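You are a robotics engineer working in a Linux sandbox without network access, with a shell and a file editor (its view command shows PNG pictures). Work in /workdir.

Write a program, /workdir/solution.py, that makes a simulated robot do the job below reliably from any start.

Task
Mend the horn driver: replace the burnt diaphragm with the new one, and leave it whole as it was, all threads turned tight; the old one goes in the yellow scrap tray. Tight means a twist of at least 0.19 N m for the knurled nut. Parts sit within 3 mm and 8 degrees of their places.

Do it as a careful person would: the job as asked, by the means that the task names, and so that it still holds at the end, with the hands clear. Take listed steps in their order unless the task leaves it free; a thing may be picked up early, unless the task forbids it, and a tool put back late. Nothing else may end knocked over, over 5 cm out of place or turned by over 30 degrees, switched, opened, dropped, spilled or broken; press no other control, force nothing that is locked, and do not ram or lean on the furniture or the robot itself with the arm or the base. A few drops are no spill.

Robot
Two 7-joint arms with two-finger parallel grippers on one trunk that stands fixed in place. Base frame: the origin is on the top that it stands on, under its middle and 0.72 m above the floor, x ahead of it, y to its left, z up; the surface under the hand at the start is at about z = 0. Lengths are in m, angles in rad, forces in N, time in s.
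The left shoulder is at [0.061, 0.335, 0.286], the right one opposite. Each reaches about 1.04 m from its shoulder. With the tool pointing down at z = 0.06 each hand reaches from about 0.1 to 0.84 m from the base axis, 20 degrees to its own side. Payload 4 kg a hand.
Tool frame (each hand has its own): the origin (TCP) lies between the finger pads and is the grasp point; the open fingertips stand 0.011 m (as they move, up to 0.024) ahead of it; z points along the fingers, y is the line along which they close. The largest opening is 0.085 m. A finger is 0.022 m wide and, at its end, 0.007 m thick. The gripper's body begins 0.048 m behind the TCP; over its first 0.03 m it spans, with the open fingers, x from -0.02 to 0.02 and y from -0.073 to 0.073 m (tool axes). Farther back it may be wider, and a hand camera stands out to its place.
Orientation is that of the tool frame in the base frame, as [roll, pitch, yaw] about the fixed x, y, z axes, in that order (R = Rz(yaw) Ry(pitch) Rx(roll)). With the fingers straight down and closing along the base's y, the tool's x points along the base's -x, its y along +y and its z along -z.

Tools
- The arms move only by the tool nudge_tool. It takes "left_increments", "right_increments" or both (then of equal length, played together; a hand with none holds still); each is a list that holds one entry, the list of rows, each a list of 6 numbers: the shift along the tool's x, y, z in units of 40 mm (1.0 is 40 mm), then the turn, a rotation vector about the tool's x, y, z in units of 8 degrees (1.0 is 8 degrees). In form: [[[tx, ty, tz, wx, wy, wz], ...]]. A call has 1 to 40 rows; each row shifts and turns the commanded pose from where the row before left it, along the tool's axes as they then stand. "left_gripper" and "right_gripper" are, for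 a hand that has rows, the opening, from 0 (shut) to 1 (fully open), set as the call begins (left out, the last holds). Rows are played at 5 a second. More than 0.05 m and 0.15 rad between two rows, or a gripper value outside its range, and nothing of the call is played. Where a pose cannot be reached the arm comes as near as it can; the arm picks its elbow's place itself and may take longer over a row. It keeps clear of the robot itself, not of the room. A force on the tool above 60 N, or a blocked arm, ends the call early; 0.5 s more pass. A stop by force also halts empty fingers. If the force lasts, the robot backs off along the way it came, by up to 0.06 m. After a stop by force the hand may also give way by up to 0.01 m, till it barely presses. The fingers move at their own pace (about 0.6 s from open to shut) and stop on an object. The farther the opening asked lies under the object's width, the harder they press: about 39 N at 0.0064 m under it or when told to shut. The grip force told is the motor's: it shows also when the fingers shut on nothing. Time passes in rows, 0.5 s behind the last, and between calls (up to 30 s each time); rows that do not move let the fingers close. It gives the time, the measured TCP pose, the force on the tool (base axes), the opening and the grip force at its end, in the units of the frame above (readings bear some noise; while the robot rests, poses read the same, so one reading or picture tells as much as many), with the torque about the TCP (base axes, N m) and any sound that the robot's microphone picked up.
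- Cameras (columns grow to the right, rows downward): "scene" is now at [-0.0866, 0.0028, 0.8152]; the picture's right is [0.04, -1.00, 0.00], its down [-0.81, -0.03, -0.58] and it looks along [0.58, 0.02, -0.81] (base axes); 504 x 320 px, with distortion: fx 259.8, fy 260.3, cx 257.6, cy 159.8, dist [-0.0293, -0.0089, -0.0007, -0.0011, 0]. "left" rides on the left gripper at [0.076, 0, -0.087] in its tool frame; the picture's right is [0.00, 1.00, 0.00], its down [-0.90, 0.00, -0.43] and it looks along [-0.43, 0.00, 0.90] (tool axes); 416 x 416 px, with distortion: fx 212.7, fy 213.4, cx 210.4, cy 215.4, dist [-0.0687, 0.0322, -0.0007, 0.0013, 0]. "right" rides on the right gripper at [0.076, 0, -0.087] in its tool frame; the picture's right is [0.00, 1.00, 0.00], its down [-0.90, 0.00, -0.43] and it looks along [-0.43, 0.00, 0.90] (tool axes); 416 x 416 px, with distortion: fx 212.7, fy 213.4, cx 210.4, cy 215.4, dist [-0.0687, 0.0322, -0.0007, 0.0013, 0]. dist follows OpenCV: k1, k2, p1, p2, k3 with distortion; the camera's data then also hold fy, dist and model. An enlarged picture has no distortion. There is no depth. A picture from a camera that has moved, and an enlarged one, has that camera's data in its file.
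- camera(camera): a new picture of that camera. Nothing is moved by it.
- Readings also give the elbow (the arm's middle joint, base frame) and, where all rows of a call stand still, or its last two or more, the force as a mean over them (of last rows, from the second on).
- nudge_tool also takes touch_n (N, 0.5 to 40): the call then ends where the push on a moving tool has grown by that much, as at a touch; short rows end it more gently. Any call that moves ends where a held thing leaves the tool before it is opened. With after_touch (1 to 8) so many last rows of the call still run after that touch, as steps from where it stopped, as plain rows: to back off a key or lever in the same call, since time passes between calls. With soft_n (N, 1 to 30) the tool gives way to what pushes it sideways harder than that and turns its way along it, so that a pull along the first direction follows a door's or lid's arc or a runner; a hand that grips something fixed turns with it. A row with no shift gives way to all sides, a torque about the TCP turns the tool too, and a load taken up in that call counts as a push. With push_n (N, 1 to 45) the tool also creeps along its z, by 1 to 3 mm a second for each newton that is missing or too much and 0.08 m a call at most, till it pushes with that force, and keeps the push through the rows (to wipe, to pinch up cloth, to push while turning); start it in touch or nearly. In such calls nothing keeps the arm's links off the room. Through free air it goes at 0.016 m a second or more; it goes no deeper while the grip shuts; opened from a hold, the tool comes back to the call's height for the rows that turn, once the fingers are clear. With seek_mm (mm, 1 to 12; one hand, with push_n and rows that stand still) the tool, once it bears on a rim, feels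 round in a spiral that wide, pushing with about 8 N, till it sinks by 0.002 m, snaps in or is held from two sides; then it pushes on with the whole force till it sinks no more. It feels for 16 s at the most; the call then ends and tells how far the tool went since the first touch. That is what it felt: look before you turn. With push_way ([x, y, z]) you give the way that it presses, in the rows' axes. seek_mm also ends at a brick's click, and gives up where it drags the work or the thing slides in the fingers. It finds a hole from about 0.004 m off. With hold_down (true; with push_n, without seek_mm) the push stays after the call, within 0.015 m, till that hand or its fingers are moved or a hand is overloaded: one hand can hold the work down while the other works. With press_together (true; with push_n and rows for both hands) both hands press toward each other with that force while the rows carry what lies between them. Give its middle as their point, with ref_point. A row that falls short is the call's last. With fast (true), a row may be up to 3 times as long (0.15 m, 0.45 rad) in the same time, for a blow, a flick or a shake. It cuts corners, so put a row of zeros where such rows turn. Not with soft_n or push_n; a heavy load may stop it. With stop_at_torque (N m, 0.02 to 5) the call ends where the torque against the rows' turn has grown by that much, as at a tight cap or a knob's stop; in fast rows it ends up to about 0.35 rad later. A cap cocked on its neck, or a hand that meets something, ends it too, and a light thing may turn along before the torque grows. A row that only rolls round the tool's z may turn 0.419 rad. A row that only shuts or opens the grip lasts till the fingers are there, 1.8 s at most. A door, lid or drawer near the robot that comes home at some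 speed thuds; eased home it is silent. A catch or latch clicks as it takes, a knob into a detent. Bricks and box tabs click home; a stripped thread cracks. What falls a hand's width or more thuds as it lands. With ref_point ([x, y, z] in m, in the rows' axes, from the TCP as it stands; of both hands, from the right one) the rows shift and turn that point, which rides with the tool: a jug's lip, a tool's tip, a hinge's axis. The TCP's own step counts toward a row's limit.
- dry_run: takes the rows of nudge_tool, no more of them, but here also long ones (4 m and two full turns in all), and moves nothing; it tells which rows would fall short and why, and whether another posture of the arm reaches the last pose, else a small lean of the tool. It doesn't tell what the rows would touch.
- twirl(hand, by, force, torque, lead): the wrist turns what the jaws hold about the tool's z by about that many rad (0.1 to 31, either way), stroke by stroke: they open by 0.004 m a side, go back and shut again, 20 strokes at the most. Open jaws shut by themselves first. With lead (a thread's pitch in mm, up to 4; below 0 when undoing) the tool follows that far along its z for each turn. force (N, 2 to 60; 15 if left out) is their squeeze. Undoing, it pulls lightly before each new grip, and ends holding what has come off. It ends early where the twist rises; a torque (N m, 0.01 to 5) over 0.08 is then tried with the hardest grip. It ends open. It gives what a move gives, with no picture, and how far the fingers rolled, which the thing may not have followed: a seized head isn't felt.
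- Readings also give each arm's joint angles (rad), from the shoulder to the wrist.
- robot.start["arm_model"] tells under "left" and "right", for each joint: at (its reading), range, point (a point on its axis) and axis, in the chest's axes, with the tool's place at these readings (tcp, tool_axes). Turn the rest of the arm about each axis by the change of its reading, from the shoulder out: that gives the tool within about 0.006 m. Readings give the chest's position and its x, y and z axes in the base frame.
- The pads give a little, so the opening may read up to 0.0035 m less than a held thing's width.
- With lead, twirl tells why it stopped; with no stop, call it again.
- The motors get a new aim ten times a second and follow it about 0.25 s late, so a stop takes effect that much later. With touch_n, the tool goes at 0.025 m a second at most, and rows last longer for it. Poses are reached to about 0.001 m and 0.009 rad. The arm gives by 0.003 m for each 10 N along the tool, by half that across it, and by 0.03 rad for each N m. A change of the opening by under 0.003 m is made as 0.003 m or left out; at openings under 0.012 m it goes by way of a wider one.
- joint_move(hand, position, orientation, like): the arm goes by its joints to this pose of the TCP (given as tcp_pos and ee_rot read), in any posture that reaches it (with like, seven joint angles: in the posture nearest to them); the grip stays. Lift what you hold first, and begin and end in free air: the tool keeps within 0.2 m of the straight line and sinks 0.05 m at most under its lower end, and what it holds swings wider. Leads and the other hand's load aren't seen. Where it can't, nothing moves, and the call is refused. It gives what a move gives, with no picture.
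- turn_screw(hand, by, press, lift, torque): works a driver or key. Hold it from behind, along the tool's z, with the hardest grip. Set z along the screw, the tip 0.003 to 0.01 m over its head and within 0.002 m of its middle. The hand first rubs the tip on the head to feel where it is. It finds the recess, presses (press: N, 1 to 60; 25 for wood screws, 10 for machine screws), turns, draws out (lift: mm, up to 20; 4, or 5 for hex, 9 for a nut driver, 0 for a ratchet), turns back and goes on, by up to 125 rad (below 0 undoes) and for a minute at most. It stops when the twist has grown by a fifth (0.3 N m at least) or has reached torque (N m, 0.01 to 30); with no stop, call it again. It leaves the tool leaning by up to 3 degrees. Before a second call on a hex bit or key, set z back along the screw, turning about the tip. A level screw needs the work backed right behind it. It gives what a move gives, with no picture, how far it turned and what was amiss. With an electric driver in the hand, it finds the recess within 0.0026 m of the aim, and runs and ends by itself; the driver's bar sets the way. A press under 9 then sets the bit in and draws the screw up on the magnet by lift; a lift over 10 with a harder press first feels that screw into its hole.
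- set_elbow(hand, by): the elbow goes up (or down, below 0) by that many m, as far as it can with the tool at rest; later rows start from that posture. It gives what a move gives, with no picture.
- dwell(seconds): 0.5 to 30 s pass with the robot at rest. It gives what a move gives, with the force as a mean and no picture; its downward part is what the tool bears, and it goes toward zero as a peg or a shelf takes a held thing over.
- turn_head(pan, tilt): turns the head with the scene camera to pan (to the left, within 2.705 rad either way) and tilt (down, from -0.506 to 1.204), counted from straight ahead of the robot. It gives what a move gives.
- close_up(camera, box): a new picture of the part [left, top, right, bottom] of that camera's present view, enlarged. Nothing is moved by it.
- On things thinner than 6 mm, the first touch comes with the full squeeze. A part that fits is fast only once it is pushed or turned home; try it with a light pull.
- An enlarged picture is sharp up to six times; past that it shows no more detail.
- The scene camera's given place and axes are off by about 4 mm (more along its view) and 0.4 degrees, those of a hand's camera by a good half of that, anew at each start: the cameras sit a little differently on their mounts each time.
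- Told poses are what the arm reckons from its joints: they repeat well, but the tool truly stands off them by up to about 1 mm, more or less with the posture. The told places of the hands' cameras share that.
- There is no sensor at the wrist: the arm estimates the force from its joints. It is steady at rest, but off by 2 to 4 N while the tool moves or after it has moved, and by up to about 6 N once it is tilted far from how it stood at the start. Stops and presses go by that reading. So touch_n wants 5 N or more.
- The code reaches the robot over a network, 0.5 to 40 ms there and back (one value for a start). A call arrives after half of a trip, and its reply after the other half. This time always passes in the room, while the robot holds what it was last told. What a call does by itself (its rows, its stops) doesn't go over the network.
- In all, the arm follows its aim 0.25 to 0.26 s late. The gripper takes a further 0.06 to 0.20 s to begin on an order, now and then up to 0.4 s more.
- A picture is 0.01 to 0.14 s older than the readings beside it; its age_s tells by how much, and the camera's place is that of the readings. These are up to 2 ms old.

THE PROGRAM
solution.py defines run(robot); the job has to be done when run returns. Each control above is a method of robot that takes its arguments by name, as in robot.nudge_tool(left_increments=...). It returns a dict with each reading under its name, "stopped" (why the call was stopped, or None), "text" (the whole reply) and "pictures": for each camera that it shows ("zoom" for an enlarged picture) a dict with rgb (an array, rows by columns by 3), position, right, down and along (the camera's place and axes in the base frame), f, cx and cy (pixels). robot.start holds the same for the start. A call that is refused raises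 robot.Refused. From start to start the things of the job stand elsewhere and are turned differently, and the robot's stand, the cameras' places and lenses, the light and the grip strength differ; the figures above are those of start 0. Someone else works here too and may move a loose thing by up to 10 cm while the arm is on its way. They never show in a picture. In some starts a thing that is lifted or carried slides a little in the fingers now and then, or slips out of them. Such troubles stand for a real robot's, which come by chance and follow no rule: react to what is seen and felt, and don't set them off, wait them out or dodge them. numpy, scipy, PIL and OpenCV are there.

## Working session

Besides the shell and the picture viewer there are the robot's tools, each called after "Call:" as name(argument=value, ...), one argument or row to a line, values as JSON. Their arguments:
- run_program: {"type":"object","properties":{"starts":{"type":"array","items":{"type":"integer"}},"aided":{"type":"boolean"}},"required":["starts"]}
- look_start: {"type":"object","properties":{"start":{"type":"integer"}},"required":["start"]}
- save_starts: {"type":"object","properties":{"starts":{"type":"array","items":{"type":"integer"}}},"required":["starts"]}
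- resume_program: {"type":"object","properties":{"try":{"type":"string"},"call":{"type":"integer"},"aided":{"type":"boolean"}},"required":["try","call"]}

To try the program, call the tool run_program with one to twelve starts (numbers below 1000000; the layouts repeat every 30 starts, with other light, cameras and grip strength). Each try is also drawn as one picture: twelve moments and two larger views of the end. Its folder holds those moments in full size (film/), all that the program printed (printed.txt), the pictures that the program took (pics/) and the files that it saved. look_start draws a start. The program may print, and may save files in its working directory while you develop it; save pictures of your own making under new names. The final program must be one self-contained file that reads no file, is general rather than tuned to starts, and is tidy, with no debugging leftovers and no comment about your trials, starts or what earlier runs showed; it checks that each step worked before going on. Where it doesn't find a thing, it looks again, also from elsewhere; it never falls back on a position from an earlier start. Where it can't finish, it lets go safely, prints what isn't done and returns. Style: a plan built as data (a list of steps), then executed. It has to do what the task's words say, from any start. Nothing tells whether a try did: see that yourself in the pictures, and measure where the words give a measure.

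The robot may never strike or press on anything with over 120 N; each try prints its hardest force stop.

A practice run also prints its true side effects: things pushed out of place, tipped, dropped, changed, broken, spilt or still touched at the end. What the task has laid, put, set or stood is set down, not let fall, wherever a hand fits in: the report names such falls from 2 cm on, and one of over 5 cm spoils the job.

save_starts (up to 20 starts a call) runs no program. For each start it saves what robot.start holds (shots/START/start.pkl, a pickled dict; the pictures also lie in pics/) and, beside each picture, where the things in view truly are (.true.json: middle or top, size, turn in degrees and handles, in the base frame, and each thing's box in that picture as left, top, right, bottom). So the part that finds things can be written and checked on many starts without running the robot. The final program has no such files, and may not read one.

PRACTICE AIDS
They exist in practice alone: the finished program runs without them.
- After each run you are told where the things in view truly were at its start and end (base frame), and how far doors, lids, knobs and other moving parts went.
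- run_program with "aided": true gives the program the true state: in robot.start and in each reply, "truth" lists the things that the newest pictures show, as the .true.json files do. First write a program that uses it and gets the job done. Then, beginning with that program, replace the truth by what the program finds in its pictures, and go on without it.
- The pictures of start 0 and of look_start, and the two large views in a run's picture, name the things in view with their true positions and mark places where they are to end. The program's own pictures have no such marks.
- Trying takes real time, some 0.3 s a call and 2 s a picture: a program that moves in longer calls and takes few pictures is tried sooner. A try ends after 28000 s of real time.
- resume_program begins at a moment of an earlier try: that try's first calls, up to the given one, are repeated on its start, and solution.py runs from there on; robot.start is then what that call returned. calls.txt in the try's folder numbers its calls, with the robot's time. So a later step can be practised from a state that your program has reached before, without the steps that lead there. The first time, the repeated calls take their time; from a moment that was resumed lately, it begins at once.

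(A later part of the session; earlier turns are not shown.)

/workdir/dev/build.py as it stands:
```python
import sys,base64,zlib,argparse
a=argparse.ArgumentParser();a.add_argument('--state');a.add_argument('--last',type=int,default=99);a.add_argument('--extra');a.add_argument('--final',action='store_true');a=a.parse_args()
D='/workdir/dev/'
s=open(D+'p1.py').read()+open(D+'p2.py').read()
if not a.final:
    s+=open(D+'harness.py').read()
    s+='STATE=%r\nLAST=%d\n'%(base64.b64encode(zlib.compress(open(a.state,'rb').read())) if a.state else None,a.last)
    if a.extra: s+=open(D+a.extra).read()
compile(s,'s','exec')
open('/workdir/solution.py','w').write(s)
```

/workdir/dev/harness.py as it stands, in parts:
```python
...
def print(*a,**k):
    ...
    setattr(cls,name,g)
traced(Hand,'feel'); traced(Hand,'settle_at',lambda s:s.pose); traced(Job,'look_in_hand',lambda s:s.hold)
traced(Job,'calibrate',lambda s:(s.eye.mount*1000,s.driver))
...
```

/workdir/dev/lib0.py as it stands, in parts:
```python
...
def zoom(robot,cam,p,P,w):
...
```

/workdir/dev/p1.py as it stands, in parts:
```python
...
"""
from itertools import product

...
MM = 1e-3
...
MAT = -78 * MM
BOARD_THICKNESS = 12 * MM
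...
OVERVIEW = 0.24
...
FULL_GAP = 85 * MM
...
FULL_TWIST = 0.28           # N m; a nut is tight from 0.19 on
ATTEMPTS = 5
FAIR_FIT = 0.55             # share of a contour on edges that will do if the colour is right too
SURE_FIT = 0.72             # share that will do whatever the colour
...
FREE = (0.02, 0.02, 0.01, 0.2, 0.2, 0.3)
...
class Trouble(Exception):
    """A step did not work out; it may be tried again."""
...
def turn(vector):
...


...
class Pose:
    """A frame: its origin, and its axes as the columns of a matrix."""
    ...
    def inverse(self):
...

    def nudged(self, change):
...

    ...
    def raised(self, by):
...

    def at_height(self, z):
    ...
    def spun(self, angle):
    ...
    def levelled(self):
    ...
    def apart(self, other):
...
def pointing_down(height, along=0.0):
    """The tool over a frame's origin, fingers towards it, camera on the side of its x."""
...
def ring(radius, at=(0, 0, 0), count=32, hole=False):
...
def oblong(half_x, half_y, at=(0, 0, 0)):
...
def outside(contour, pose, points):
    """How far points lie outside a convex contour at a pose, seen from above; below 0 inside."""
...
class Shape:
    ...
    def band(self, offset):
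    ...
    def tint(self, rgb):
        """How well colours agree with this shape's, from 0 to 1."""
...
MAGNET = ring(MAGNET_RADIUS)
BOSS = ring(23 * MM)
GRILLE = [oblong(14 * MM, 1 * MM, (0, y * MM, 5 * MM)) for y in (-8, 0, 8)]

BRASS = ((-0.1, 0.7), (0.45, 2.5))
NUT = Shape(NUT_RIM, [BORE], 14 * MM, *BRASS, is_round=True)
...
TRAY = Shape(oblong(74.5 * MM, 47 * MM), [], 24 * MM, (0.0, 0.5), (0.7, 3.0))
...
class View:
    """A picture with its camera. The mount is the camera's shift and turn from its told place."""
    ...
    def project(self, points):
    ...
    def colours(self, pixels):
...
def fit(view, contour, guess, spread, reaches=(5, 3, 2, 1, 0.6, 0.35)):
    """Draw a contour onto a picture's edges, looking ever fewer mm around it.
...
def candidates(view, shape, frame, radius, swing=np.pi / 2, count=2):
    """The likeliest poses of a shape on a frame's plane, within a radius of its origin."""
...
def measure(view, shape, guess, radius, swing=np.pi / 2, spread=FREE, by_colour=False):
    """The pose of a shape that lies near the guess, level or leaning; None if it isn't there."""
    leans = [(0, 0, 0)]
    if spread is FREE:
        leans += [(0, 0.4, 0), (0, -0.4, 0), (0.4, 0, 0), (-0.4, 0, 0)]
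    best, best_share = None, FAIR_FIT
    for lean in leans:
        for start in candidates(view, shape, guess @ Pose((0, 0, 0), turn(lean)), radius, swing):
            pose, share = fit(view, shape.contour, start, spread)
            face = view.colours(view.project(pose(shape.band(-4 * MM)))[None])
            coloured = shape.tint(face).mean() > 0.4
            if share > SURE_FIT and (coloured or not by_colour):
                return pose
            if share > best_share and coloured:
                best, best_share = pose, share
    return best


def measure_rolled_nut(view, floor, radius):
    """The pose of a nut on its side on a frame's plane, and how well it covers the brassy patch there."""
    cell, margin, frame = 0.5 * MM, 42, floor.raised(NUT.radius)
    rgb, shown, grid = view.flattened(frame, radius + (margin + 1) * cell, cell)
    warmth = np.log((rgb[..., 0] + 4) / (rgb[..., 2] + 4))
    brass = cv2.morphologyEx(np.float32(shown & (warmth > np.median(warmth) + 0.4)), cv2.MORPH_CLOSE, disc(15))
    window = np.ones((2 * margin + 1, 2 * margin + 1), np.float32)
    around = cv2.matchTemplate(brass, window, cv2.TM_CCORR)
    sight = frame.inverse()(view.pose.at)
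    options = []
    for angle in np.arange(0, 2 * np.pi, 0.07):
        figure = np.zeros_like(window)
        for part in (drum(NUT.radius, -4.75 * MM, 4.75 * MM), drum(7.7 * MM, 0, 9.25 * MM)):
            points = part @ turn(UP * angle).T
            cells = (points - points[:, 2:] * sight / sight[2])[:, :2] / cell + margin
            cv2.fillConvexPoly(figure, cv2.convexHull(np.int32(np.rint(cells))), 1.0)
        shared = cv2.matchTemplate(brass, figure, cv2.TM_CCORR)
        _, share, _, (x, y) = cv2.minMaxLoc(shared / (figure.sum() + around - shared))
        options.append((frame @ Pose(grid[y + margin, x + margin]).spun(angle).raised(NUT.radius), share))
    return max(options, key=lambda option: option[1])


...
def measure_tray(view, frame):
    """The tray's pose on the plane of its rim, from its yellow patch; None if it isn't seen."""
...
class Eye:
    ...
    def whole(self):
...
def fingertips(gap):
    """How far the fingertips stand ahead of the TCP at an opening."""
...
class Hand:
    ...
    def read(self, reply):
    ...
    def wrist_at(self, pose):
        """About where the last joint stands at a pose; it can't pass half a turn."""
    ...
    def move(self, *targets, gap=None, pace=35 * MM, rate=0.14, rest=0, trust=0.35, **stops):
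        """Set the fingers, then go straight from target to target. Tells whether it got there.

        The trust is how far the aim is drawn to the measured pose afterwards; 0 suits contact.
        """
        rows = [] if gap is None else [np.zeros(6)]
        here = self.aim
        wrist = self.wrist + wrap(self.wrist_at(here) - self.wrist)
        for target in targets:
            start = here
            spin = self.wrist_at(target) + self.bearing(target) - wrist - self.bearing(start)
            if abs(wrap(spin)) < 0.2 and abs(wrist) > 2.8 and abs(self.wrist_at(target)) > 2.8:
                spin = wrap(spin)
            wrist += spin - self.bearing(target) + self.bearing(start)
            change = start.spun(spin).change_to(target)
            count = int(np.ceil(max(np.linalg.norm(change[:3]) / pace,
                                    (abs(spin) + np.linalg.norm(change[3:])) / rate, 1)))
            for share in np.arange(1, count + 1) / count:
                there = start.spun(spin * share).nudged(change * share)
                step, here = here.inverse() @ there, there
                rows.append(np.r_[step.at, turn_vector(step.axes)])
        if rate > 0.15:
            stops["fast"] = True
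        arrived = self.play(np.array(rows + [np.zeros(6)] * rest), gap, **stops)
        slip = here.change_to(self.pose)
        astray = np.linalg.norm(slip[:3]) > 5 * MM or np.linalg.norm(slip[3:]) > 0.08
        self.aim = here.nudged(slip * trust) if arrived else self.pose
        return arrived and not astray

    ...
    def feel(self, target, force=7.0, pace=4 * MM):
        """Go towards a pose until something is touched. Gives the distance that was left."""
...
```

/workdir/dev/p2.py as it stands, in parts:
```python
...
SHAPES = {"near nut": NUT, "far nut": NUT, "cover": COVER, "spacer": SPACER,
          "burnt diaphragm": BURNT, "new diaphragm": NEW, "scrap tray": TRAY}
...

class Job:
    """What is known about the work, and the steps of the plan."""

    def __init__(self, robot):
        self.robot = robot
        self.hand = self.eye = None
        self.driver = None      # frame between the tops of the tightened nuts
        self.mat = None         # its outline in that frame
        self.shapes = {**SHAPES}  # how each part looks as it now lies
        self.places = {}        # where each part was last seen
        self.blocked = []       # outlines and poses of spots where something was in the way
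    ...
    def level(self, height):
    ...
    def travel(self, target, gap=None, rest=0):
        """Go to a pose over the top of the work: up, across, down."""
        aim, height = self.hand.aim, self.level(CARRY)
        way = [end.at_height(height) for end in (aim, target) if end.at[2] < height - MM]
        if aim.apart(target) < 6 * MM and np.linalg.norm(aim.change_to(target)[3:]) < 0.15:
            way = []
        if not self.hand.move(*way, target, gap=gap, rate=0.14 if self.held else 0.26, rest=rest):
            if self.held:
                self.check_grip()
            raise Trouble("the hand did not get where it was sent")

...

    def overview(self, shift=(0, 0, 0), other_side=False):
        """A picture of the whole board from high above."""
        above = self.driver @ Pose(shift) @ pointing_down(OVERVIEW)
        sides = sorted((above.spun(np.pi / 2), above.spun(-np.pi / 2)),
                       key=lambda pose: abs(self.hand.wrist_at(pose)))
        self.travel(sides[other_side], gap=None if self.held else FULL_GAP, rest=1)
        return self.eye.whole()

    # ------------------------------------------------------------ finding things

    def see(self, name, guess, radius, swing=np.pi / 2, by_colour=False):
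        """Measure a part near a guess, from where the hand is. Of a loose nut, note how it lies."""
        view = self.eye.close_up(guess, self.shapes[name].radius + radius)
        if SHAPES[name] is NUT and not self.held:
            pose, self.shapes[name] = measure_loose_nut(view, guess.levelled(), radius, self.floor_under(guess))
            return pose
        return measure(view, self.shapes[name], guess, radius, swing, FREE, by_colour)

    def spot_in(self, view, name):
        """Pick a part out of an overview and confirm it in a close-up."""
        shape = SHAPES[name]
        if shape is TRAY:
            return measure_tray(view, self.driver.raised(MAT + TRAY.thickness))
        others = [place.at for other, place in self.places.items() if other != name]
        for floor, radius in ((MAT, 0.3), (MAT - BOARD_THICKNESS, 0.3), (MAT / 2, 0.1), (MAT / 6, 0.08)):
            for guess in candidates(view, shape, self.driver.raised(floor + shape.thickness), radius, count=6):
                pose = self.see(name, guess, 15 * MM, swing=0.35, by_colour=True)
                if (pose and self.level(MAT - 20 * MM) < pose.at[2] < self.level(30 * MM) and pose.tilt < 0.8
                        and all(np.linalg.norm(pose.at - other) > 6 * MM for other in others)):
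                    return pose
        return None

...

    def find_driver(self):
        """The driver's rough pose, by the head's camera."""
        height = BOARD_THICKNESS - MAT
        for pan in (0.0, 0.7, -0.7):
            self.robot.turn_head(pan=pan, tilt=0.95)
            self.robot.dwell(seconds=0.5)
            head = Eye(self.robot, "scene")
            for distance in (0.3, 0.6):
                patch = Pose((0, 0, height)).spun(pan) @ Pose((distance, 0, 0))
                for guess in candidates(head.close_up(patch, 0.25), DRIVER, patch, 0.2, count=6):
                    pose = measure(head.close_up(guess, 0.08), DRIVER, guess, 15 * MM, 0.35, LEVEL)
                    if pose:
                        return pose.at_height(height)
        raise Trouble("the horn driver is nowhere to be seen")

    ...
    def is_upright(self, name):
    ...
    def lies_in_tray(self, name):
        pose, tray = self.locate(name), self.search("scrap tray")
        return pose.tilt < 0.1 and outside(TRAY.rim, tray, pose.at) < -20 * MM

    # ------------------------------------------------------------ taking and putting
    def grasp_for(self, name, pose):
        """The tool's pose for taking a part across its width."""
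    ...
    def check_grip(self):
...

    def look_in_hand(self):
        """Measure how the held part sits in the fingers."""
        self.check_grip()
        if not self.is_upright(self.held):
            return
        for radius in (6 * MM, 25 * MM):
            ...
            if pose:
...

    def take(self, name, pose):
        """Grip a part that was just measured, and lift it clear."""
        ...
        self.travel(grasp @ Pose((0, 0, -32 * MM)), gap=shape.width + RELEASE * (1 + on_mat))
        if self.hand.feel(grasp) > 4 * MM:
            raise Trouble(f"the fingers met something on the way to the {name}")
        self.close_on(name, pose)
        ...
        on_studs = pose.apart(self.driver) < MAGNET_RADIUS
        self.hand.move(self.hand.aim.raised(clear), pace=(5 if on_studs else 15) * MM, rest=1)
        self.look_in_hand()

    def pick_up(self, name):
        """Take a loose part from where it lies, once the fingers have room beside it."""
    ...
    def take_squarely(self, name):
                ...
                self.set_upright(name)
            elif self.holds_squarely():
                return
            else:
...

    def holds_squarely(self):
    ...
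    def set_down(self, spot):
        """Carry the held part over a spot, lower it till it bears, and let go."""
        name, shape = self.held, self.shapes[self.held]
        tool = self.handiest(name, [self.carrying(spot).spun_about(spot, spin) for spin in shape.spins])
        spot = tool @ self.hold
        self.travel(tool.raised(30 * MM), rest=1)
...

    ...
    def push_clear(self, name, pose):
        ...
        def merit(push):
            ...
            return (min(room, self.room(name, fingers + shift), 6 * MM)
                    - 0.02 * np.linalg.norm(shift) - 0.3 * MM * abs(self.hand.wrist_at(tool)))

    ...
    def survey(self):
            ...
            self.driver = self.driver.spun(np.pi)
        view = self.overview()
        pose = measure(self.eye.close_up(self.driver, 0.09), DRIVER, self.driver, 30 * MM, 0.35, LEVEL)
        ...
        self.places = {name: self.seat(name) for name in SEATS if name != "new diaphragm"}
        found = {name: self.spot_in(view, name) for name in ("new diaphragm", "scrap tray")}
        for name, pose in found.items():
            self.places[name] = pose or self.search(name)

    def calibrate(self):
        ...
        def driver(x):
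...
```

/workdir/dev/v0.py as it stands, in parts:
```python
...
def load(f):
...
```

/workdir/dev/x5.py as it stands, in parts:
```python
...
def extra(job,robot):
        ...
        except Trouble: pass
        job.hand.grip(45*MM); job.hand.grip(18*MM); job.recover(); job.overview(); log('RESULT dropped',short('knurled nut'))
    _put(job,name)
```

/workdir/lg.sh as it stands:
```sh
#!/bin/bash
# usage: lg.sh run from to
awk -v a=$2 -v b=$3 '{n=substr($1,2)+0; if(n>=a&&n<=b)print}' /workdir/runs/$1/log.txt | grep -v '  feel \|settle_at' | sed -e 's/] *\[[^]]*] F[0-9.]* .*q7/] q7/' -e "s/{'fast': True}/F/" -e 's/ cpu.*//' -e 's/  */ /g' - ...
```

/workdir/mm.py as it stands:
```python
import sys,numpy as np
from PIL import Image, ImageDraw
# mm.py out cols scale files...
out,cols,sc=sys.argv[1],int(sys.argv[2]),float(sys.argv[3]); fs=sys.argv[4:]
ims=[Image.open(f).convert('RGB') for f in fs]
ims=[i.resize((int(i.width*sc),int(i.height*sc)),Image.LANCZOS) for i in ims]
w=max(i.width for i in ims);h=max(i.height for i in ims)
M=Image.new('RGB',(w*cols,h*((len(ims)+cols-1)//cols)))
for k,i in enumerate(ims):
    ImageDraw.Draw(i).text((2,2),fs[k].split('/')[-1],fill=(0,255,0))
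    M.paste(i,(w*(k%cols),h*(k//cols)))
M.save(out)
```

```bash
cd /workdir; ./lg.sh 021_start5 249 259 170 | grep -v play | head -20; ./lg.sh 021_start13 287 302 170; ./lg.sh 021_start2 135 147 150
```

```text
#249 409s RESULT dropped [([0.403, -0.13, 0.019], 130.0, 180), ([0.558, -0.07, 0.083], 0.0, 0)]
#251 412s rolled ((397.2 -128.8 37.0 y-50.8 t0.0,0.0), 0.7189707159996033)
#251 412s measure NUT (379.2 -118.7 25.1 y176.8 t0.0,0.0) -> (402.3 -129.7 23.0 y176.6 t-4.6,6.4) [0.98] [([0.403, -0.13], [0.012, 0.026], 130.0, 180), ([0.558, -0.07], [
#251 412s measure UPTURNED_NUT (379.2 -118.7 25.1 y176.8 t0.0,0.0) -> None [0.13, 0.15, 0.14, 0.09, 0.06] 
#253 418s ! ['stopped in row 8 (right hand): the force on the tool changed by as much as was asked; 
#256 420s measure NUT (402.5 -130.5 110.5 y176.6 t-4.6,6.4) -> (403.3 -130.6 108.8 y176.1 t0.2,0.3) [0.64, 0.47, 0.24, 0.12, 0.19] [([0.403, -0.131], [0.099, 0.113], 130.
#256 420s look_in_hand -> None (0.4 0.2 17.0 y-150.2 t1.8,7.5)
#256 420s RESULT nut True [([0.403, -0.131, 0.106], 130.0, 180), ([0.558, -0.07, 0.083], 0.0, 0)]
#256 420s free_spot near nut -> (356.7 47.8 25.1 y90.0 t0.0,0.0) 
#258 426s measure NUT (356.8 47.3 55.3 y90.1 t0.0,0.0) -> None [0.07, 0.06, 0.16, 0.3, 0.26] [([0.357, 0.047], [0.046, 0.06], 44.0, 180), ([0.558, -0.07], [0.076, 0.09], 
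#259 426s measure NUT (356.8 47.3 55.3 y90.1 t0.0,0.0) -> None [0.38, 0.31, 0.33, 0.3, 0.42, 0.29] [([0.356, 0.047], [0.046, 0.06], 44.0, 180), ([0.558, -0.07], [0.076, 0
#259 426s PRINT ~~~~~^^^^^^^^^^^
#259 426s Traceback (most recent call last):
#287 482s RESULT dropped [([0.23, 0.028, 0.083], -90.0, 0), ([0.184, 0.117, 0.024], 17.0, 153)]
#288 484s play 10 85.0 F True (195.5 67.5 108.7 y67.7 t-0.1,0.0) gap84.9 [-0.3 0.3 1.3] q7 -0.41 [0.21 -0.16 0.64]
#289 484s rolled ((190.0 107.6 37.9 y160.5 t0.0,0.0), 0.4669730067253113)
#289 484s measure NUT (206.3 91.1 26.0 y-172.4 t0.0,0.0) -> None [0.22, 0.17, 0.1, 0.24] [([0.23, 0.028], [0.076, 0.09], -90.0, 0), ([0.184, 0.117], [0.01, 0.039], 17.0, 
#289 484s measure UPTURNED_NUT (206.3 91.1 26.0 y-172.4 t0.0,0.0) -> None [0.19, 0.17, 0.15] 
#290 487s play 10 85.0 F True (229.5 -14.8 330.5 y-0.1 t0.1,0.0) gap84.9 [-0.5 1.4 1.3] q7 -1.13 [0.1 -0.3 0.7]
#292 487s rolled ((184.5 116.5 37.9 y158.1 t0.0,0.0), 0.7559084296226501)
#292 487s measure NUT (183.5 116.0 26.0 y89.9 t0.0,0.0) -> (184.7 114.8 29.3 y86.7 t-7.7,-25.2) [0.6, 0.26, 0.31, 0.57, 0.57, 0.6] [([0.23, 0.028], [0.076, 0.09], -90.0, 
#292 487s measure UPTURNED_NUT (183.5 116.0 26.0 y89.9 t0.0,0.0) -> (182.4 114.9 26.9 y101.2 t-5.5,-24.6) [0.83] 
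#293 490s play 10 85.0 F True (174.5 91.3 109.1 y71.3 t-0.3,0.2) gap84.9 [-0.7 0.5 0.7] q7 -0.42 [0.21 -0.14 0.63]
#294 490s rolled ((183.9 117.8 37.9 y-98.3 t0.0,0.0), 0.7326182126998901)
#294 490s measure NUT (182.4 114.9 26.9 y101.2 t0.0,0.0) -> (183.4 116.2 27.4 y104.1 t-6.9,-25.3) [0.59, 0.24, 0.41, 0.29, 0.36] [([0.23, 0.028], [0.076, 0.09], -90.0, 0)
#294 490s measure UPTURNED_NUT (182.4 114.9 26.9 y101.2 t0.0,0.0) -> None [0.21, 0.22, 0.34, 0.29, 0.11] 
#295 493s play 5 35.9 F True (183.9 117.8 68.2 y81.7 t0.1,-0.1) gap36.3 [-0.5 0.5 1.9] q7 -0.30 [0.22 -0.1 0.6 ]
#296 495s ! ['stopped in row 9 (right hand): the force on the tool changed by as much as was asked; 
#296 495s play 9 None {'touch_n': 7.0} False (184.5 117.2 43.4 y81.7 t0.0,-0.1) gap36.3 [-0.1 0.1 3.8] q7 -0.32 [0.23 -0.09 0.59]
#296 495s PRINT take_squarely near nut: the fingers met something on the way to the near nut
#297 496s play 3 41.3 True (184.7 116.8 73.6 y81.7 t0.1,-0.1) gap41.1 [-0.9 -0.6 1.3] q7 -0.29 [0.22 -0.1 0.6 ]
#298 498s play 6 85.0 F True (179.9 92.6 106.4 y81.7 t0.0,-0.1) gap85.2 [-1.2 1.1 2.6] q7 -0.26 [0.21 -0.14 0.63]
#299 498s rolled ((183.7 116.8 37.9 y74.1 t0.0,0.0), 0.7623355388641357)
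#299 498s measure NUT (183.9 117.8 37.9 y-98.3 t0.0,0.0) -> None [0.4, 0.4, 0.44, 0.41, 0.16] [([0.23, 0.028], [0.076, 0.09], -90.0, 0), ([0.184, 0.117], [0.01, 0.039], 1
#299 498s measure UPTURNED_NUT (183.9 117.8 37.9 y-98.3 t0.0,0.0) -> (183.0 114.9 33.1 y-90.2 t-6.5,-24.5) [0.14, 0.72] 
#300 501s play 5 35.9 F True (183.5 117.3 68.0 y74.0 t0.1,-0.0) gap35.7 [-1.6 0.6 1.6] q7 -0.40 [0.21 -0.1 0.6 ]
#301 503s ! ['stopped in row 9 (right hand): the force on the tool changed by as much as was asked; 
#301 503s play 9 None {'touch_n': 7.0} False (183.3 116.8 43.3 y74.0 t0.0,-0.0) gap35.7 [-1.2 0.1 3.2] q7 -0.42 [0.22 -0.09 0.59]
#301 503s PRINT take_squarely near nut: the fingers met something on the way to the near nut
#302 504s play 3 40.7 True (184.0 117.3 74.2 y73.9 t0.1,0.1) gap40.8 [-0.8 1.1 1. ] q7 -0.39 [0.21 -0.1 0.6 ]
#135 213s measure NEW (437.5 115.0 6.5 y-0.7 t0.7,2.6) -> (436.7 121.0 6.9 y-0.6 t0.1,3.2) [0.95] [([0.436, 0.121], [0.0, 0.015], 180.0, 0)]
#136 216s play 10 34.0 F True (437.0 121.2 54.9 y44.5 t0.1,-0.1) gap33.6 [1.1 0.3 -1.3] q7 -0.02 [0.26 -0.07 0.55]
#137 220s ! ['stopped in row 15 (right hand): the force on the tool changed by as much as was asked; 
#137 220s play 16 None {'touch_n': 5.0} False (437.0 121.0 31.1 y44.5 t0.1,-0.1) gap34.0 [-0.4 0.2 1. ] q7 -0.01 [0.27 -0.06 0.53]
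#138 223s play 13 None {'touch_n': 12.0} True (422.9 135.3 57.7 y44.5 t0.1,-0.1) gap34.0 [0.4 1. -2.5] q7 -0.05 [0.25 -0.06 0.55]
#138 223s push_clear new diaphragm (436.7 121.0 6.9 y-0.6 t0.1,3.2) -> None 
#139 226s play 11 85.0 F True (397.5 135.4 89.7 y-0.6 t-0.1,0.1) gap85.1 [0.3 -2.1 -0.3] q7 -0.77 [0.21 -0.05 0.57]
#140 226s measure NEW (422.7 135.3 6.9 y-0.6 t0.1,3.2) -> (425.3 133.5 5.9 y-1.9 t0.9,1.5) [0.89] [([0.425, 0.133], [0.0, 0.015], 178.0, 0)]
#141 228s play 7 56.6 F True (425.9 134.1 50.8 y-2.1 t-0.1,0.1) gap57.2 [-2.7 0.6 0.4] q7 -0.74 [0.23 -0.04 0.54]
#142 231s ! ['stopped in row 9 (right hand): the force on the tool changed by as much as was asked; 
#142 231s play 9 None {'touch_n': 7.0} False (425.4 133.7 25.6 y-1.9 t-0.0,-0.1) gap57.2 [-1.3 0.9 1.6] q7 -0.74 [0.24 -0.03 0.52]
#142 231s PRINT fetch new diaphragm: the fingers met something on the way to the new diaphragm
#143 232s play 3 62.2 True (425.4 132.9 55.7 y-1.9 t-0.0,-0.1) gap61.9 [-0.5 0.8 0.1] q7 -0.74 [0.23 -0.04 0.54]
#144 234s play 8 85.0 F True (399.8 134.7 88.5 y-1.9 t-0.0,-0.1) gap85.1 [1.9 1. 0.2] q7 -0.79 [0.21 -0.05 0.56]
#145 234s measure NEW (425.3 133.5 5.9 y-1.9 t0.9,1.5) -> (425.1 133.2 6.1 y-2.0 t0.8,2.4) [0.91] [([0.425, 0.133], [0.0, 0.015], 178.0, 0)]
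#146 237s play 7 56.6 F True (425.9 133.2 50.2 y-1.9 t-0.1,0.2) gap57.2 [0.6 1.8 0.1] q7 -0.74 [0.23 -0.04 0.54]
#147 239s ! ['stopped in row 8 (right hand): the force on the tool changed by as much as was asked; 
#147 239s play 8 None {'touch_n': 7.0} False (425.6 133.6 25.6 y-1.9 t-0.1,0.0) gap57.2 [-0.3 -0.3 1.8] q7 -0.74 [0.24 -0.03 0.52]
#147 239s PRINT fetch new diaphragm: the fingers met something on the way to the new diaphragm
```

```bash
cd /workdir; grep -h -B1 -A1 'held thing left' runs/021_start*/log.txt runs/017_start*/log.txt | grep ' play ' | sed -e 's/  */ /g' -e 's/\[.*\] F/F/' -e 's/q7.*//' -e 's/(right hand).*//' | cut -c1-130
```

```text
#329 573s play 1 17.9 True (391.8 54.8 43.2 y8.2 t0.2,0.3) gap25.2 F46.5 
#330 575s play 7 None False (391.5 55.0 125.2 y8.2 t0.2,0.3) gap14.4 F0.1 stopped in row 7 
#331 576s play 1 17.9 True (391.5 55.1 125.3 y8.2 t0.2,0.3) gap17.6 F0.1 
#216 358s play 1 17.9 True (275.8 153.4 41.4 y21.4 t-15.8,3.3) gap25.2 F30.2 
#217 361s play 7 None False (275.8 153.4 124.8 y21.4 t-15.8,3.3) gap16.5 F0.2 stopped in row 7 
#218 361s play 1 17.9 True (275.7 153.3 124.6 y21.4 t-15.8,3.3) gap16.5 F0.1 
#215 361s play 1 17.9 True (402.0 4.3 40.0 y44.2 t-0.0,0.0) gap25.3 F25.2 
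#216 362s play 7 None False (401.6 4.5 100.1 y44.1 t0.1,0.3) gap17.7 F0.1 stopped in row 5 
#217 363s play 1 17.9 True (401.3 4.3 100.5 y44.2 t0.1,0.2) gap17.7 F0.2 
#278 461s play 1 17.9 True (353.7 47.5 39.7 y2.3 t-0.1,0.1) gap26.0 F35.0 
#279 463s play 7 None False (354.3 47.3 91.7 y2.3 t-0.0,0.1) gap16.7 F0.1 stopped in row 4 
#280 463s play 1 17.9 True (354.4 47.3 91.6 y2.3 t-0.1,0.1) gap16.7 F0.0 
#178 292s play 1 17.9 True (225.3 76.3 39.4 y100.5 t0.0,0.2) gap25.9 F38.7 
#179 293s play 7 None False (225.0 76.9 93.0 y100.5 t0.0,-0.1) gap15.6 F0.1 stopped in row 4 
#180 294s play 1 17.9 True (225.0 77.0 92.6 y100.5 t0.1,-0.2) gap18.0 F0.2 
#341 570s play 1 17.9 True (196.0 139.2 39.8 y27.2 t-0.0,-0.1) gap25.7 F38.6 
#342 571s play 7 None False (195.5 140.1 124.2 y27.1 t0.1,0.3) gap14.4 F0.1 stopped in row 7 
#343 572s play 1 17.9 True (195.5 140.2 124.2 y27.2 t0.1,0.0) gap17.5 F0.1 
#389 651s play 1 17.9 True (250.6 104.2 39.3 y68.1 t0.0,0.2) gap25.9 F38.5 
#390 653s play 7 None False (250.3 103.8 124.5 y68.1 t-0.0,-0.1) gap16.8 F0.0 stopped in row 7 
#391 653s play 1 17.9 True (250.3 104.0 124.4 y68.1 t-0.0,-0.2) gap18.0 F0.0 
#426 722s play 1 17.9 True (352.8 3.5 40.2 y92.2 t-0.0,0.1) gap25.2 F39.0 
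#427 724s play 7 None False (353.1 3.2 124.3 y92.1 t0.0,0.1) gap18.5 F0.0 stopped in row 7 
#428 724s play 1 17.9 True (352.9 3.3 124.0 y92.2 t0.0,0.1) gap18.5 F0.1 
#296 462s play 1 17.9 True (674.3 -122.9 39.6 y86.0 t0.1,0.1) gap25.6 F37.5 
#297 464s play 7 None False (673.9 -123.3 113.7 y86.5 t0.2,0.1) gap18.4 F0.1 stopped in row 6 
#207 340s play 16 None False (373.4 -94.1 134.9 y88.0 t0.3,-0.4) gap43.1 F0.0 stopped in row 4 
#292 463s play 1 17.9 True (175.5 149.0 38.9 y26.2 t-0.1,-0.1) gap25.7 F32.9 
#293 466s play 7 None False (175.4 148.7 124.5 y26.2 t-0.1,-0.1) gap18.5 F0.0 stopped in row 7 
#278 447s play 1 43.6 True (355.4 -93.3 33.3 y90.1 t-0.2,-0.0) gap51.5 F41.4 
#279 449s play 7 None False (355.4 -93.4 118.4 y90.1 t-0.1,0.1) gap42.0 F0.1 stopped in row 7 
```

```bash
cd /workdir; awk '{n=substr($1,2)+0; if(n>=331&&n<=366)print}' runs/021_start10/log.txt | grep -v '  feel\|rolled\|UPTURNED.*None\| NUT.*None' | sed -e 's/  */ /g' -e 's/\[[^]]*\] \[[^]]*\] F/F/' | cut -c1-170; sed -n 199,203p runs/021_start10/calls.txt | cut -c1-400
```

```text
#331 576s play 1 17.9 True (391.5 55.1 125.3 y8.2 t0.2,0.3) gap17.6 F0.1 q7 -0.74 [ 0.24 -0.15 0.62]
#331 576s PRINT take_squarely near nut: the near nut is not in the fingers
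#332 578s play 3 22.6 True (391.1 54.8 155.4 y8.2 t0.2,0.4) gap22.4 F0.1 q7 -0.74 [ 0.23 -0.16 0.63]
#333 580s play 4 85.0 {'fast': True} True (366.7 51.7 109.0 y8.1 t0.1,0.0) gap84.8 F0.0 q7 -0.79 [ 0.23 -0.14 0.62]
#335 583s play 11 85.0 {'fast': True} True (514.0 -71.9 329.9 y89.2 t-0.0,-0.2) gap84.8 F0.0 q7 0.76 [ 0.3 -0.3 0.63]
#338 583s measure NUT (573.3 2.8 25.8 y-0.8 t0.0,0.0) -> (568.2 17.8 25.8 y15.8 t56.6,-3.9) [0.24, 0.66, 0.19, 0.26, 0.3, 0.15, 0.24, 0.06, 0.31, 0.24] [([0.38, 0.175], [
#354 583s measure NUT (557.2 -70.5 90.8 y-0.8 t0.0,0.0) -> (557.2 -70.1 93.3 y-1.0 t0.3,-1.3) [0.95] [([0.38, 0.175], [0.0, 0.014], -127.0, 180), ([0.558, -0.071], [0.076
#354 583s measure UPTURNED_NUT (557.2 -70.5 90.8 y-0.8 t0.0,0.0) -> (557.6 -70.9 89.7 y8.1 t-6.4,11.3) [0.6, 0.63, 0.6, 0.56, 0.6] cpu0.1
#357 595s play 15 85.0 {'fast': True} True (593.9 -72.8 329.6 y-90.8 t-0.2,0.1) gap84.8 F0.1 q7 -1.95 [ 0.31 -0.19 0.6 ]
#359 595s measure NUT (708.5 227.4 25.8 y-0.8 t0.0,0.0) -> (709.7 233.8 24.5 y3.1 t-19.8,-12.8) [0.74] [([0.38, 0.175], [0.0, 0.014], -127.0, 180), ([0.558, -0.071], [0.0
#359 595s measure UPTURNED_NUT (708.5 227.4 25.8 y-0.8 t0.0,0.0) -> (709.4 232.5 25.6 y17.0 t-13.0,-36.3) [0.59, 0.58, 0.62, 0.62, 0.35, 0.23] cpu0.1
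#360 597s play 16 85.0 {'fast': True} True (627.6 37.6 265.9 y-81.3 t0.2,-0.1) gap84.8 F0.0 q7 -1.99 [ 0.39 -0.13 0.46]
#360 597s PRINT take_squarely near nut: the hand did not get where it was sent
#361 598s play 3 89.8 True (627.3 37.0 269.1 y-81.3 t0.3,0.0) gap84.8 F0.0 q7 -1.99 [ 0.38 -0.12 0.46]
#362 599s play 9 85.0 {'fast': True} True (627.7 38.4 267.4 y-80.8 t0.4,0.1) gap84.8 F0.1 q7 -1.98 [ 0.39 -0.12 0.46]
#362 599s PRINT take_squarely near nut: the hand did not get where it was sent
#363 600s play 3 89.8 True (627.5 38.2 271.0 y-80.8 t0.6,0.2) gap84.8 F0.0 q7 -1.98 [ 0.39 -0.12 0.46]
#364 601s play 9 85.0 {'fast': True} True (627.3 39.9 268.6 y-80.8 t0.5,0.2) gap84.8 F0.2 q7 -1.98 [ 0.39 -0.12 0.46]
#364 601s PRINT take_squarely near nut: the hand did not get where it was sent
#365 602s play 3 89.8 True (627.1 38.9 273.4 y-80.8 t0.7,0.3) gap84.8 F0.0 q7 -1.98 [ 0.38 -0.12 0.46]
#366 603s play 9 85.0 {'fast': True} True (627.7 41.7 271.0 y-80.2 t0.8,0.4) gap84.8 F0.0 q7 -1.98 [ 0.38 -0.12 0.46]
#366 603s PRINT take_squarely near nut: the hand did not get where it was sent
#366 603s RESULT nut False [([0.38, 0.175, 0.007], -127.0, 180), ([0.558, -0.071, 0.083], 0.0, 0)]
#366 603s PRINT finished; real 851
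199 338.9 s nudge_tool
200 340.9 s nudge_tool
201 344.7 s nudge_tool
202 345.6 s nudge_tool
203 347.9 s nudge_tool
```

```bash
cd /workdir; ls runs/021_start10/pics | tail -30 | tr '\n' ' '
```

```text
391_zoom.json 391_zoom.png 392_zoom.json 392_zoom.png 393_zoom.json 393_zoom.png 394_zoom.json 394_zoom.png 395_zoom.json 395_zoom.png 396_zoom.json 396_zoom.png 397_zoom.json 397_zoom.png 398_zoom.json 398_zoom.png 399_zoom.json 399_zoom.png 400_zoom.json 400_zoom.png 401_zoom.json 401_zoom.png 402_zoom.json 402_zoom.png 403_zoom.json 403_zoom.png 405_right.json 405_right.png 406_zoom.json 406_zoom.png 
```

```bash
cd /workdir; P=runs/021_start10/pics; python3 mm.py /tmp/a.png 3 1.2 $(ls $P/*_right.png | tail -2) $P/406_zoom.png; ls $P/*_right.png | tail -3
```

```text
runs/021_start10/pics/338_right.png
runs/021_start10/pics/383_right.png
runs/021_start10/pics/405_right.png
```

View /tmp/a.png

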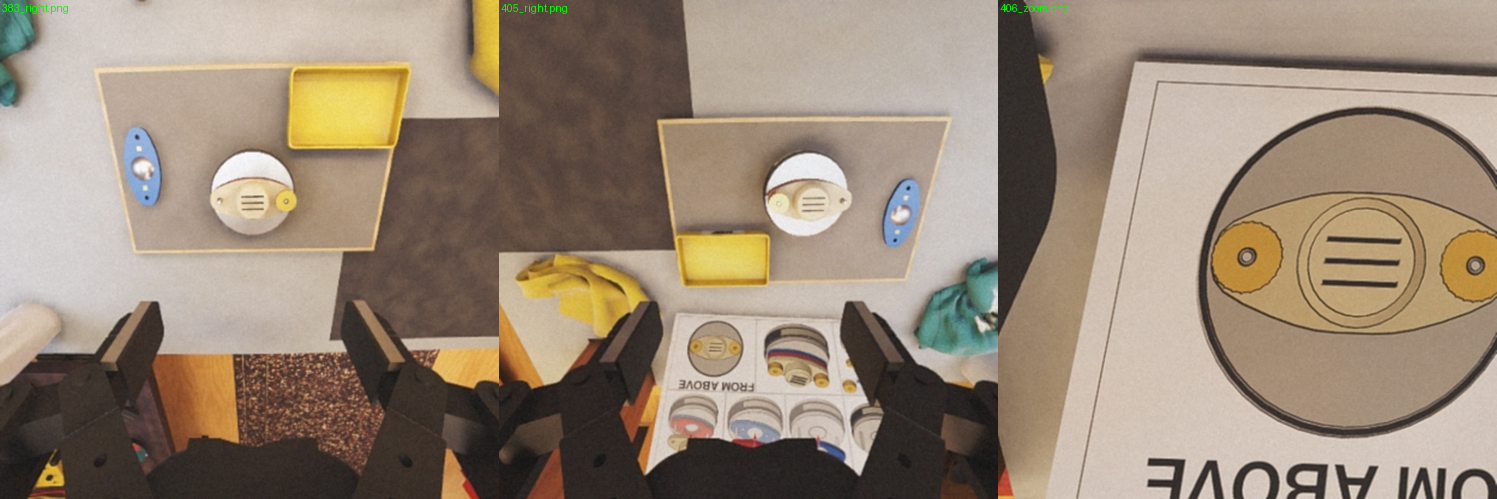

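```bash
cd /workdir/dev; python3 - <<'E'
p1=open('p1.py').read(); p2=open('p2.py').read()
def rep(s,a,b):
    assert s.count(a)==1,(s.count(a),a); return s.replace(a,b)
def between(s,a,b,new):
    i=s.index(a); j=s.index(b,i); return s[:i]+new+s[j:]
p1=rep(p1,"ATTEMPTS = 5","ATTEMPTS = 8")
p1=rep(p1,"""        self.aim = here.nudged(slip * trust) if arrived else self.pose
""","""        self.aim = here.nudged(slip * trust) if arrived and not (astray and trust) else self.pose
""")
p1=rep(p1,"""BOSS = ring(23 * MM)
""","""BOSS = ring(23 * MM)
FINGER_PRINT = oblong(20 * MM, 4 * MM)
""")
p2=rep(p2,"""        way = [end.at_height(height) for end in (aim, target) if end.at[2] < height - MM]
""","""        way = [end.levelled() @ pointing_down(height - end.at[2])
               for end in (aim, target) if end.at[2] < height - MM]
""")
p2=between(p2,"    def overview(","    # ------------------------------------------------------------ finding",'''    def overview(self, shift=0.0, spin=np.pi / 2):
        """A picture of the whole board from high above."""
        above = self.driver @ pointing_down(OVERVIEW, shift)
        self.travel(above.spun(-spin * np.sign(self.hand.wrist_at(self.driver))), gap=FULL_GAP, rest=1)
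        return self.eye.whole()

''')
p2=between(p2,"    def spot_in(","    def find_driver",'''    def sightings(self, view, name):
        """The places in an overview where a close-up bears out that a part lies there."""
        shape = SHAPES[name]
        if shape is TRAY:
            yield from filter(None, [measure_tray(view, self.driver.raised(MAT + TRAY.thickness))])
            return
        taken = [place.at for other, place in self.places.items() if other != name]
        for floor, radius in ((MAT, 0.3), (MAT - BOARD_THICKNESS, 0.36), (MAT / 2, 0.1), (MAT / 6, 0.08)):
            for guess in candidates(view, shape, self.driver.raised(floor + shape.thickness), radius, count=6):
                pose = self.see(name, guess, 15 * MM, swing=0.35, by_colour=True)
                if (pose and self.level(MAT - 20 * MM) < pose.at[2] < self.level(30 * MM) and pose.tilt < 0.8
                        and all(np.linalg.norm(pose.at - other) > 6 * MM for other in taken)):
                    yield pose

    def search(self, name):
        """Look for a part from one place after another.

        Away from the board it has to be seen twice at the same spot, which a picture of it won't be.
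        """
        earlier = []
        for shift, spin in OUTLOOKS:
            doubtful = []
            for pose in self.sightings(self.overview(shift, spin), name):
                if (outside(self.mat, self.driver, pose.at) < 50 * MM
                        or any(pose.apart(other) < 8 * MM for other in earlier)):
                    self.places[name] = pose
                    return pose
                doubtful.append(pose)
            earlier += doubtful
        raise Trouble(f"the {name} is nowhere to be seen")

    def locate(self, name):
        """Measure a loose part from close by; search for it if it isn't where it was."""
        for _ in range(5):
            guess = self.places[name]
            grasp = self.grasp_for(name, guess.levelled())
            self.travel((grasp @ Pose((-25 * MM, 0, 0))).raised(70 * MM), gap=FULL_GAP, rest=1)
            pose = self.see(name, guess, 18 * MM)
            self.places[name] = pose or self.search(name)
            if pose and pose.apart(guess) < 8 * MM:
                return pose
        raise Trouble(f"the {name} can't be made out from close by")

''')
p2=between(p2,"    def look_in_hand(","    def take(",'''    def measure_hold(self):
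        """Measure how the held part sits in the fingers. Tells whether it was made out."""
        self.check_grip()
        for radius in (6 * MM, 25 * MM) if self.is_upright(self.held) else ():
            pose = self.see(self.held, self.hand.pose @ self.hold, radius, swing=0.3)
            if pose:
                self.hold = self.hand.pose.inverse() @ pose
                return True
        return False

''')
p2=rep(p2,"""        if self.hand.feel(grasp) > 4 * MM:
""","""        if self.hand.feel(grasp) > max(4.5 * MM, 0.4 * shape.thickness):
            for side in () if on_mat else (-1, 1):
                tip = Pose((0, side * (self.hand.gap / 2 + 4 * MM), fingertips(self.hand.gap)))
                self.blocked.append((FINGER_PRINT, (self.hand.pose @ tip).levelled()))
""")
p2=rep(p2,"""pace=(5 if on_studs else 15) * MM, rest=1)
        self.look_in_hand()
""","""pace=(5 if on_studs else 15) * MM, rest=1)
        self.check_grip()
""")
p2=rep(p2,"""            elif self.holds_squarely():
""","""            elif self.measure_hold() and self.holds_squarely():
""")
p2=rep(p2,"""        name, shape = self.held, self.shapes[self.held]
        tool =""","""        name, shape = self.held, self.shapes[self.held]
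        self.measure_hold()
        tool =""")
p2=rep(p2,"""rest=1)
        self.look_in_hand()
        early""","""rest=1)
        self.measure_hold()
        early""")
p2=rep(p2,"""            self.look_in_hand()
            shift =""","""            if not self.measure_hold():
                raise Trouble(f"the {name} can't be made out in the fingers")
            shift =""")
p2=rep(p2,"""                self.look_in_hand()
                return
""","""                return
""")
p2=rep(p2,"""        found = {name: self.spot_in(view, name) for name in ("new diaphragm", "scrap tray")}
        for name, pose in found.items():
            self.places[name] = pose or self.search(name)
""","""        self.search("scrap tray")
        self.search("new diaphragm")
""")
p2=rep(p2,"""                    - 0.02 * np.linalg.norm(shift) - 0.3""","""                    + 0.01 * self.driver.apart(Pose(pose.at + shift))
                    - 0.02 * np.linalg.norm(shift) - 0.3""")
assert 'look_in_hand' not in p2 and 'spot_in' not in p2
p2=rep(p2,"""

class Job:""","""
# Where to look at the board from: a shift along the driver's x, and a turn of the hand.
OUTLOOKS = [(0.0, 1.57), (-0.08, 0.0), (0.08, -1.57), (-0.1, -0.8), (0.08, 0.0), (-0.08, -1.57), (0.04, 0.8)]


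class Job:""")
p2=rep(p2,"def overview(self, shift=0.0, spin=np.pi / 2):","def overview(self, shift, spin):")
p2=rep(p2,"view = self.overview()","view = self.overview(*OUTLOOKS[0])")
open('p1.py','w').write(p1); open('p2.py','w').write(p2)
h=open('harness.py').read().replace("'look_in_hand'","'measure_hold'"); open('harness.py','w').write(h)
x=open('x5.py').read().replace("job.overview()","job.overview(*OUTLOOKS[0])"); open('x5.py','w').write(x)
E
python3 build.py --last 3 --extra x5.py; cd ..; ./lg.sh 021_start29 215 220 200 | grep measure
```

```text
#217 364s measure NUT (352.6 2.8 110.6 y98.9 t0.2,0.1) -> None [0.2, 0.15, 0.02, 0.26, 0.17, 0.19, 0.26, 0.11] [([0.23, 0.028], [0.076, 0.09], -90.0, 0), ([0.352, 0.003], [0.094, 0.109], -41.0, 1)]
#218 364s measure NUT (352.6 2.8 110.6 y98.9 t0.2,0.1) -> None [0.16, 0.14, 0.33, 0.17, 0.24, 0.25, 0.06, 0.21, 0.26, 0.17] [([0.23, 0.028], [0.076, 0.09], -90.0, 0), ([0.352, 0.003], [0.094, 0.109], 
#220 369s measure NUT (344.3 147.0 55.5 y179.5 t0.1,-0.1) -> (344.5 147.0 53.0 y179.8 t-0.2,-0.4) [0.91] [([0.23, 0.028], [0.076, 0.09], -90.0, 0), ([0.344, 0.147], [0.039, 0.054], 40.0, 1)]
```

```bash
cd /workdir; python3 - <<'E'
import json,glob,numpy as np
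out=[]
for f in sorted(glob.glob('runs/021_start29/pics/*zoom.json')):
    d=json.load(open(f)); p=np.array(d['position'])
    if abs(p[2]-0.211)<.003 and abs(np.hypot(p[0]-.3526,p[1]-.003)-.076)<.004: print(f,p)
E
```

```text
runs/021_start29/pics/256_zoom.json [0.3805 0.0747 0.2105]
runs/021_start29/pics/257_zoom.json [0.3805 0.0747 0.2105]
runs/021_start29/pics/488_zoom.json [0.3506 0.079  0.2109]
```

```bash
cd /workdir; P=runs/021_start29/pics; python3 mm.py /tmp/a.png 3 0.9 $P/256_zoom.png $P/257_zoom.png $P/488_zoom.png
```

```text
(no output)
```

View /tmp/a.png

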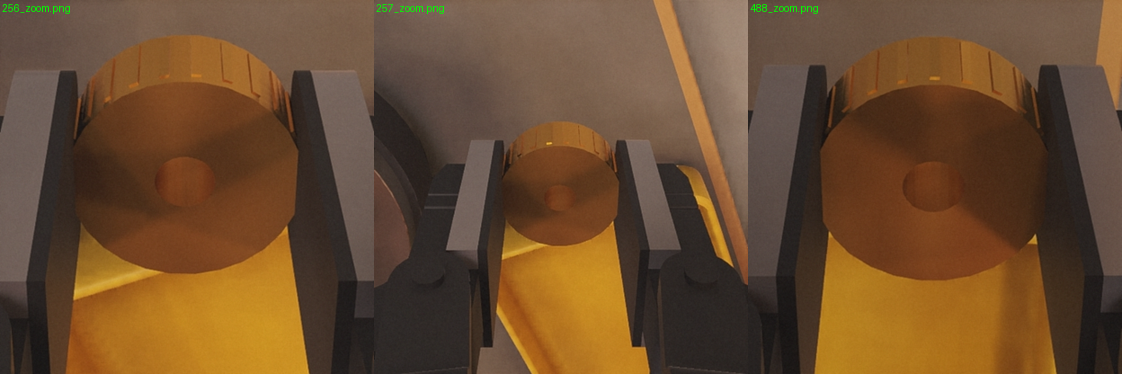

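```bash
cd /workdir/dev; python3 - <<'E'
p1=open('p1.py').read()
def between(s,a,b,new):
    i=s.index(a); j=s.index(b,i); return s[:i]+new+s[j:]
p1=between(p1,"    best, best_share = None, FAIR_FIT\n","def measure_rolled_nut",'''    starts = (start for lean in leans
              for start in candidates(view, shape, guess @ Pose((0, 0, 0), turn(lean)), radius, swing))
    best, best_share = None, FAIR_FIT
    for start in chain(starts, [guess]):
        pose, share = fit(view, shape.contour, start, spread)
        face = view.colours(view.project(pose(shape.band(-4 * MM)))[None])
        coloured = shape.tint(face).mean() > 0.4
        if share > SURE_FIT and (coloured or not by_colour):
            return pose
        if share > best_share and coloured:
            best, best_share = pose, share
    return best


''').replace("from itertools import product","from itertools import chain, product")
open('p1.py','w').write(p1)
E
python3 - <<'E'
import sys,json; sys.path.insert(0,'/workdir/dev')
from p1 import *
import pickle
from PIL import Image
st=pickle.load(open('/workdir/runs/021_start29/state_03.pkl','rb'))
for n in (256,257):
    f='/workdir/runs/021_start29/pics/%d_zoom'%n
    d=json.load(open(f+'.json')); d['rgb']=np.array(Image.open(f+'.png'))[...,:3]
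    v=View(d,st['mount']); p=measure(v,NUT,Pose((.3526,.0028,.1106)),6*MM); print(p and (p.at,p.tilt,fit(v,NUT.contour,p,FREE,(.35,))[1]))
E
python3 build.py --last 3 --extra x5.py
```

```text
(array([0.35285826, 0.00227329, 0.10822108]), np.float64(0.006862012709545574), np.float64(0.7625))
(array([0.35272061, 0.00215263, 0.1079534 ]), np.float64(0.007452062693625709), np.float64(0.7375))
```

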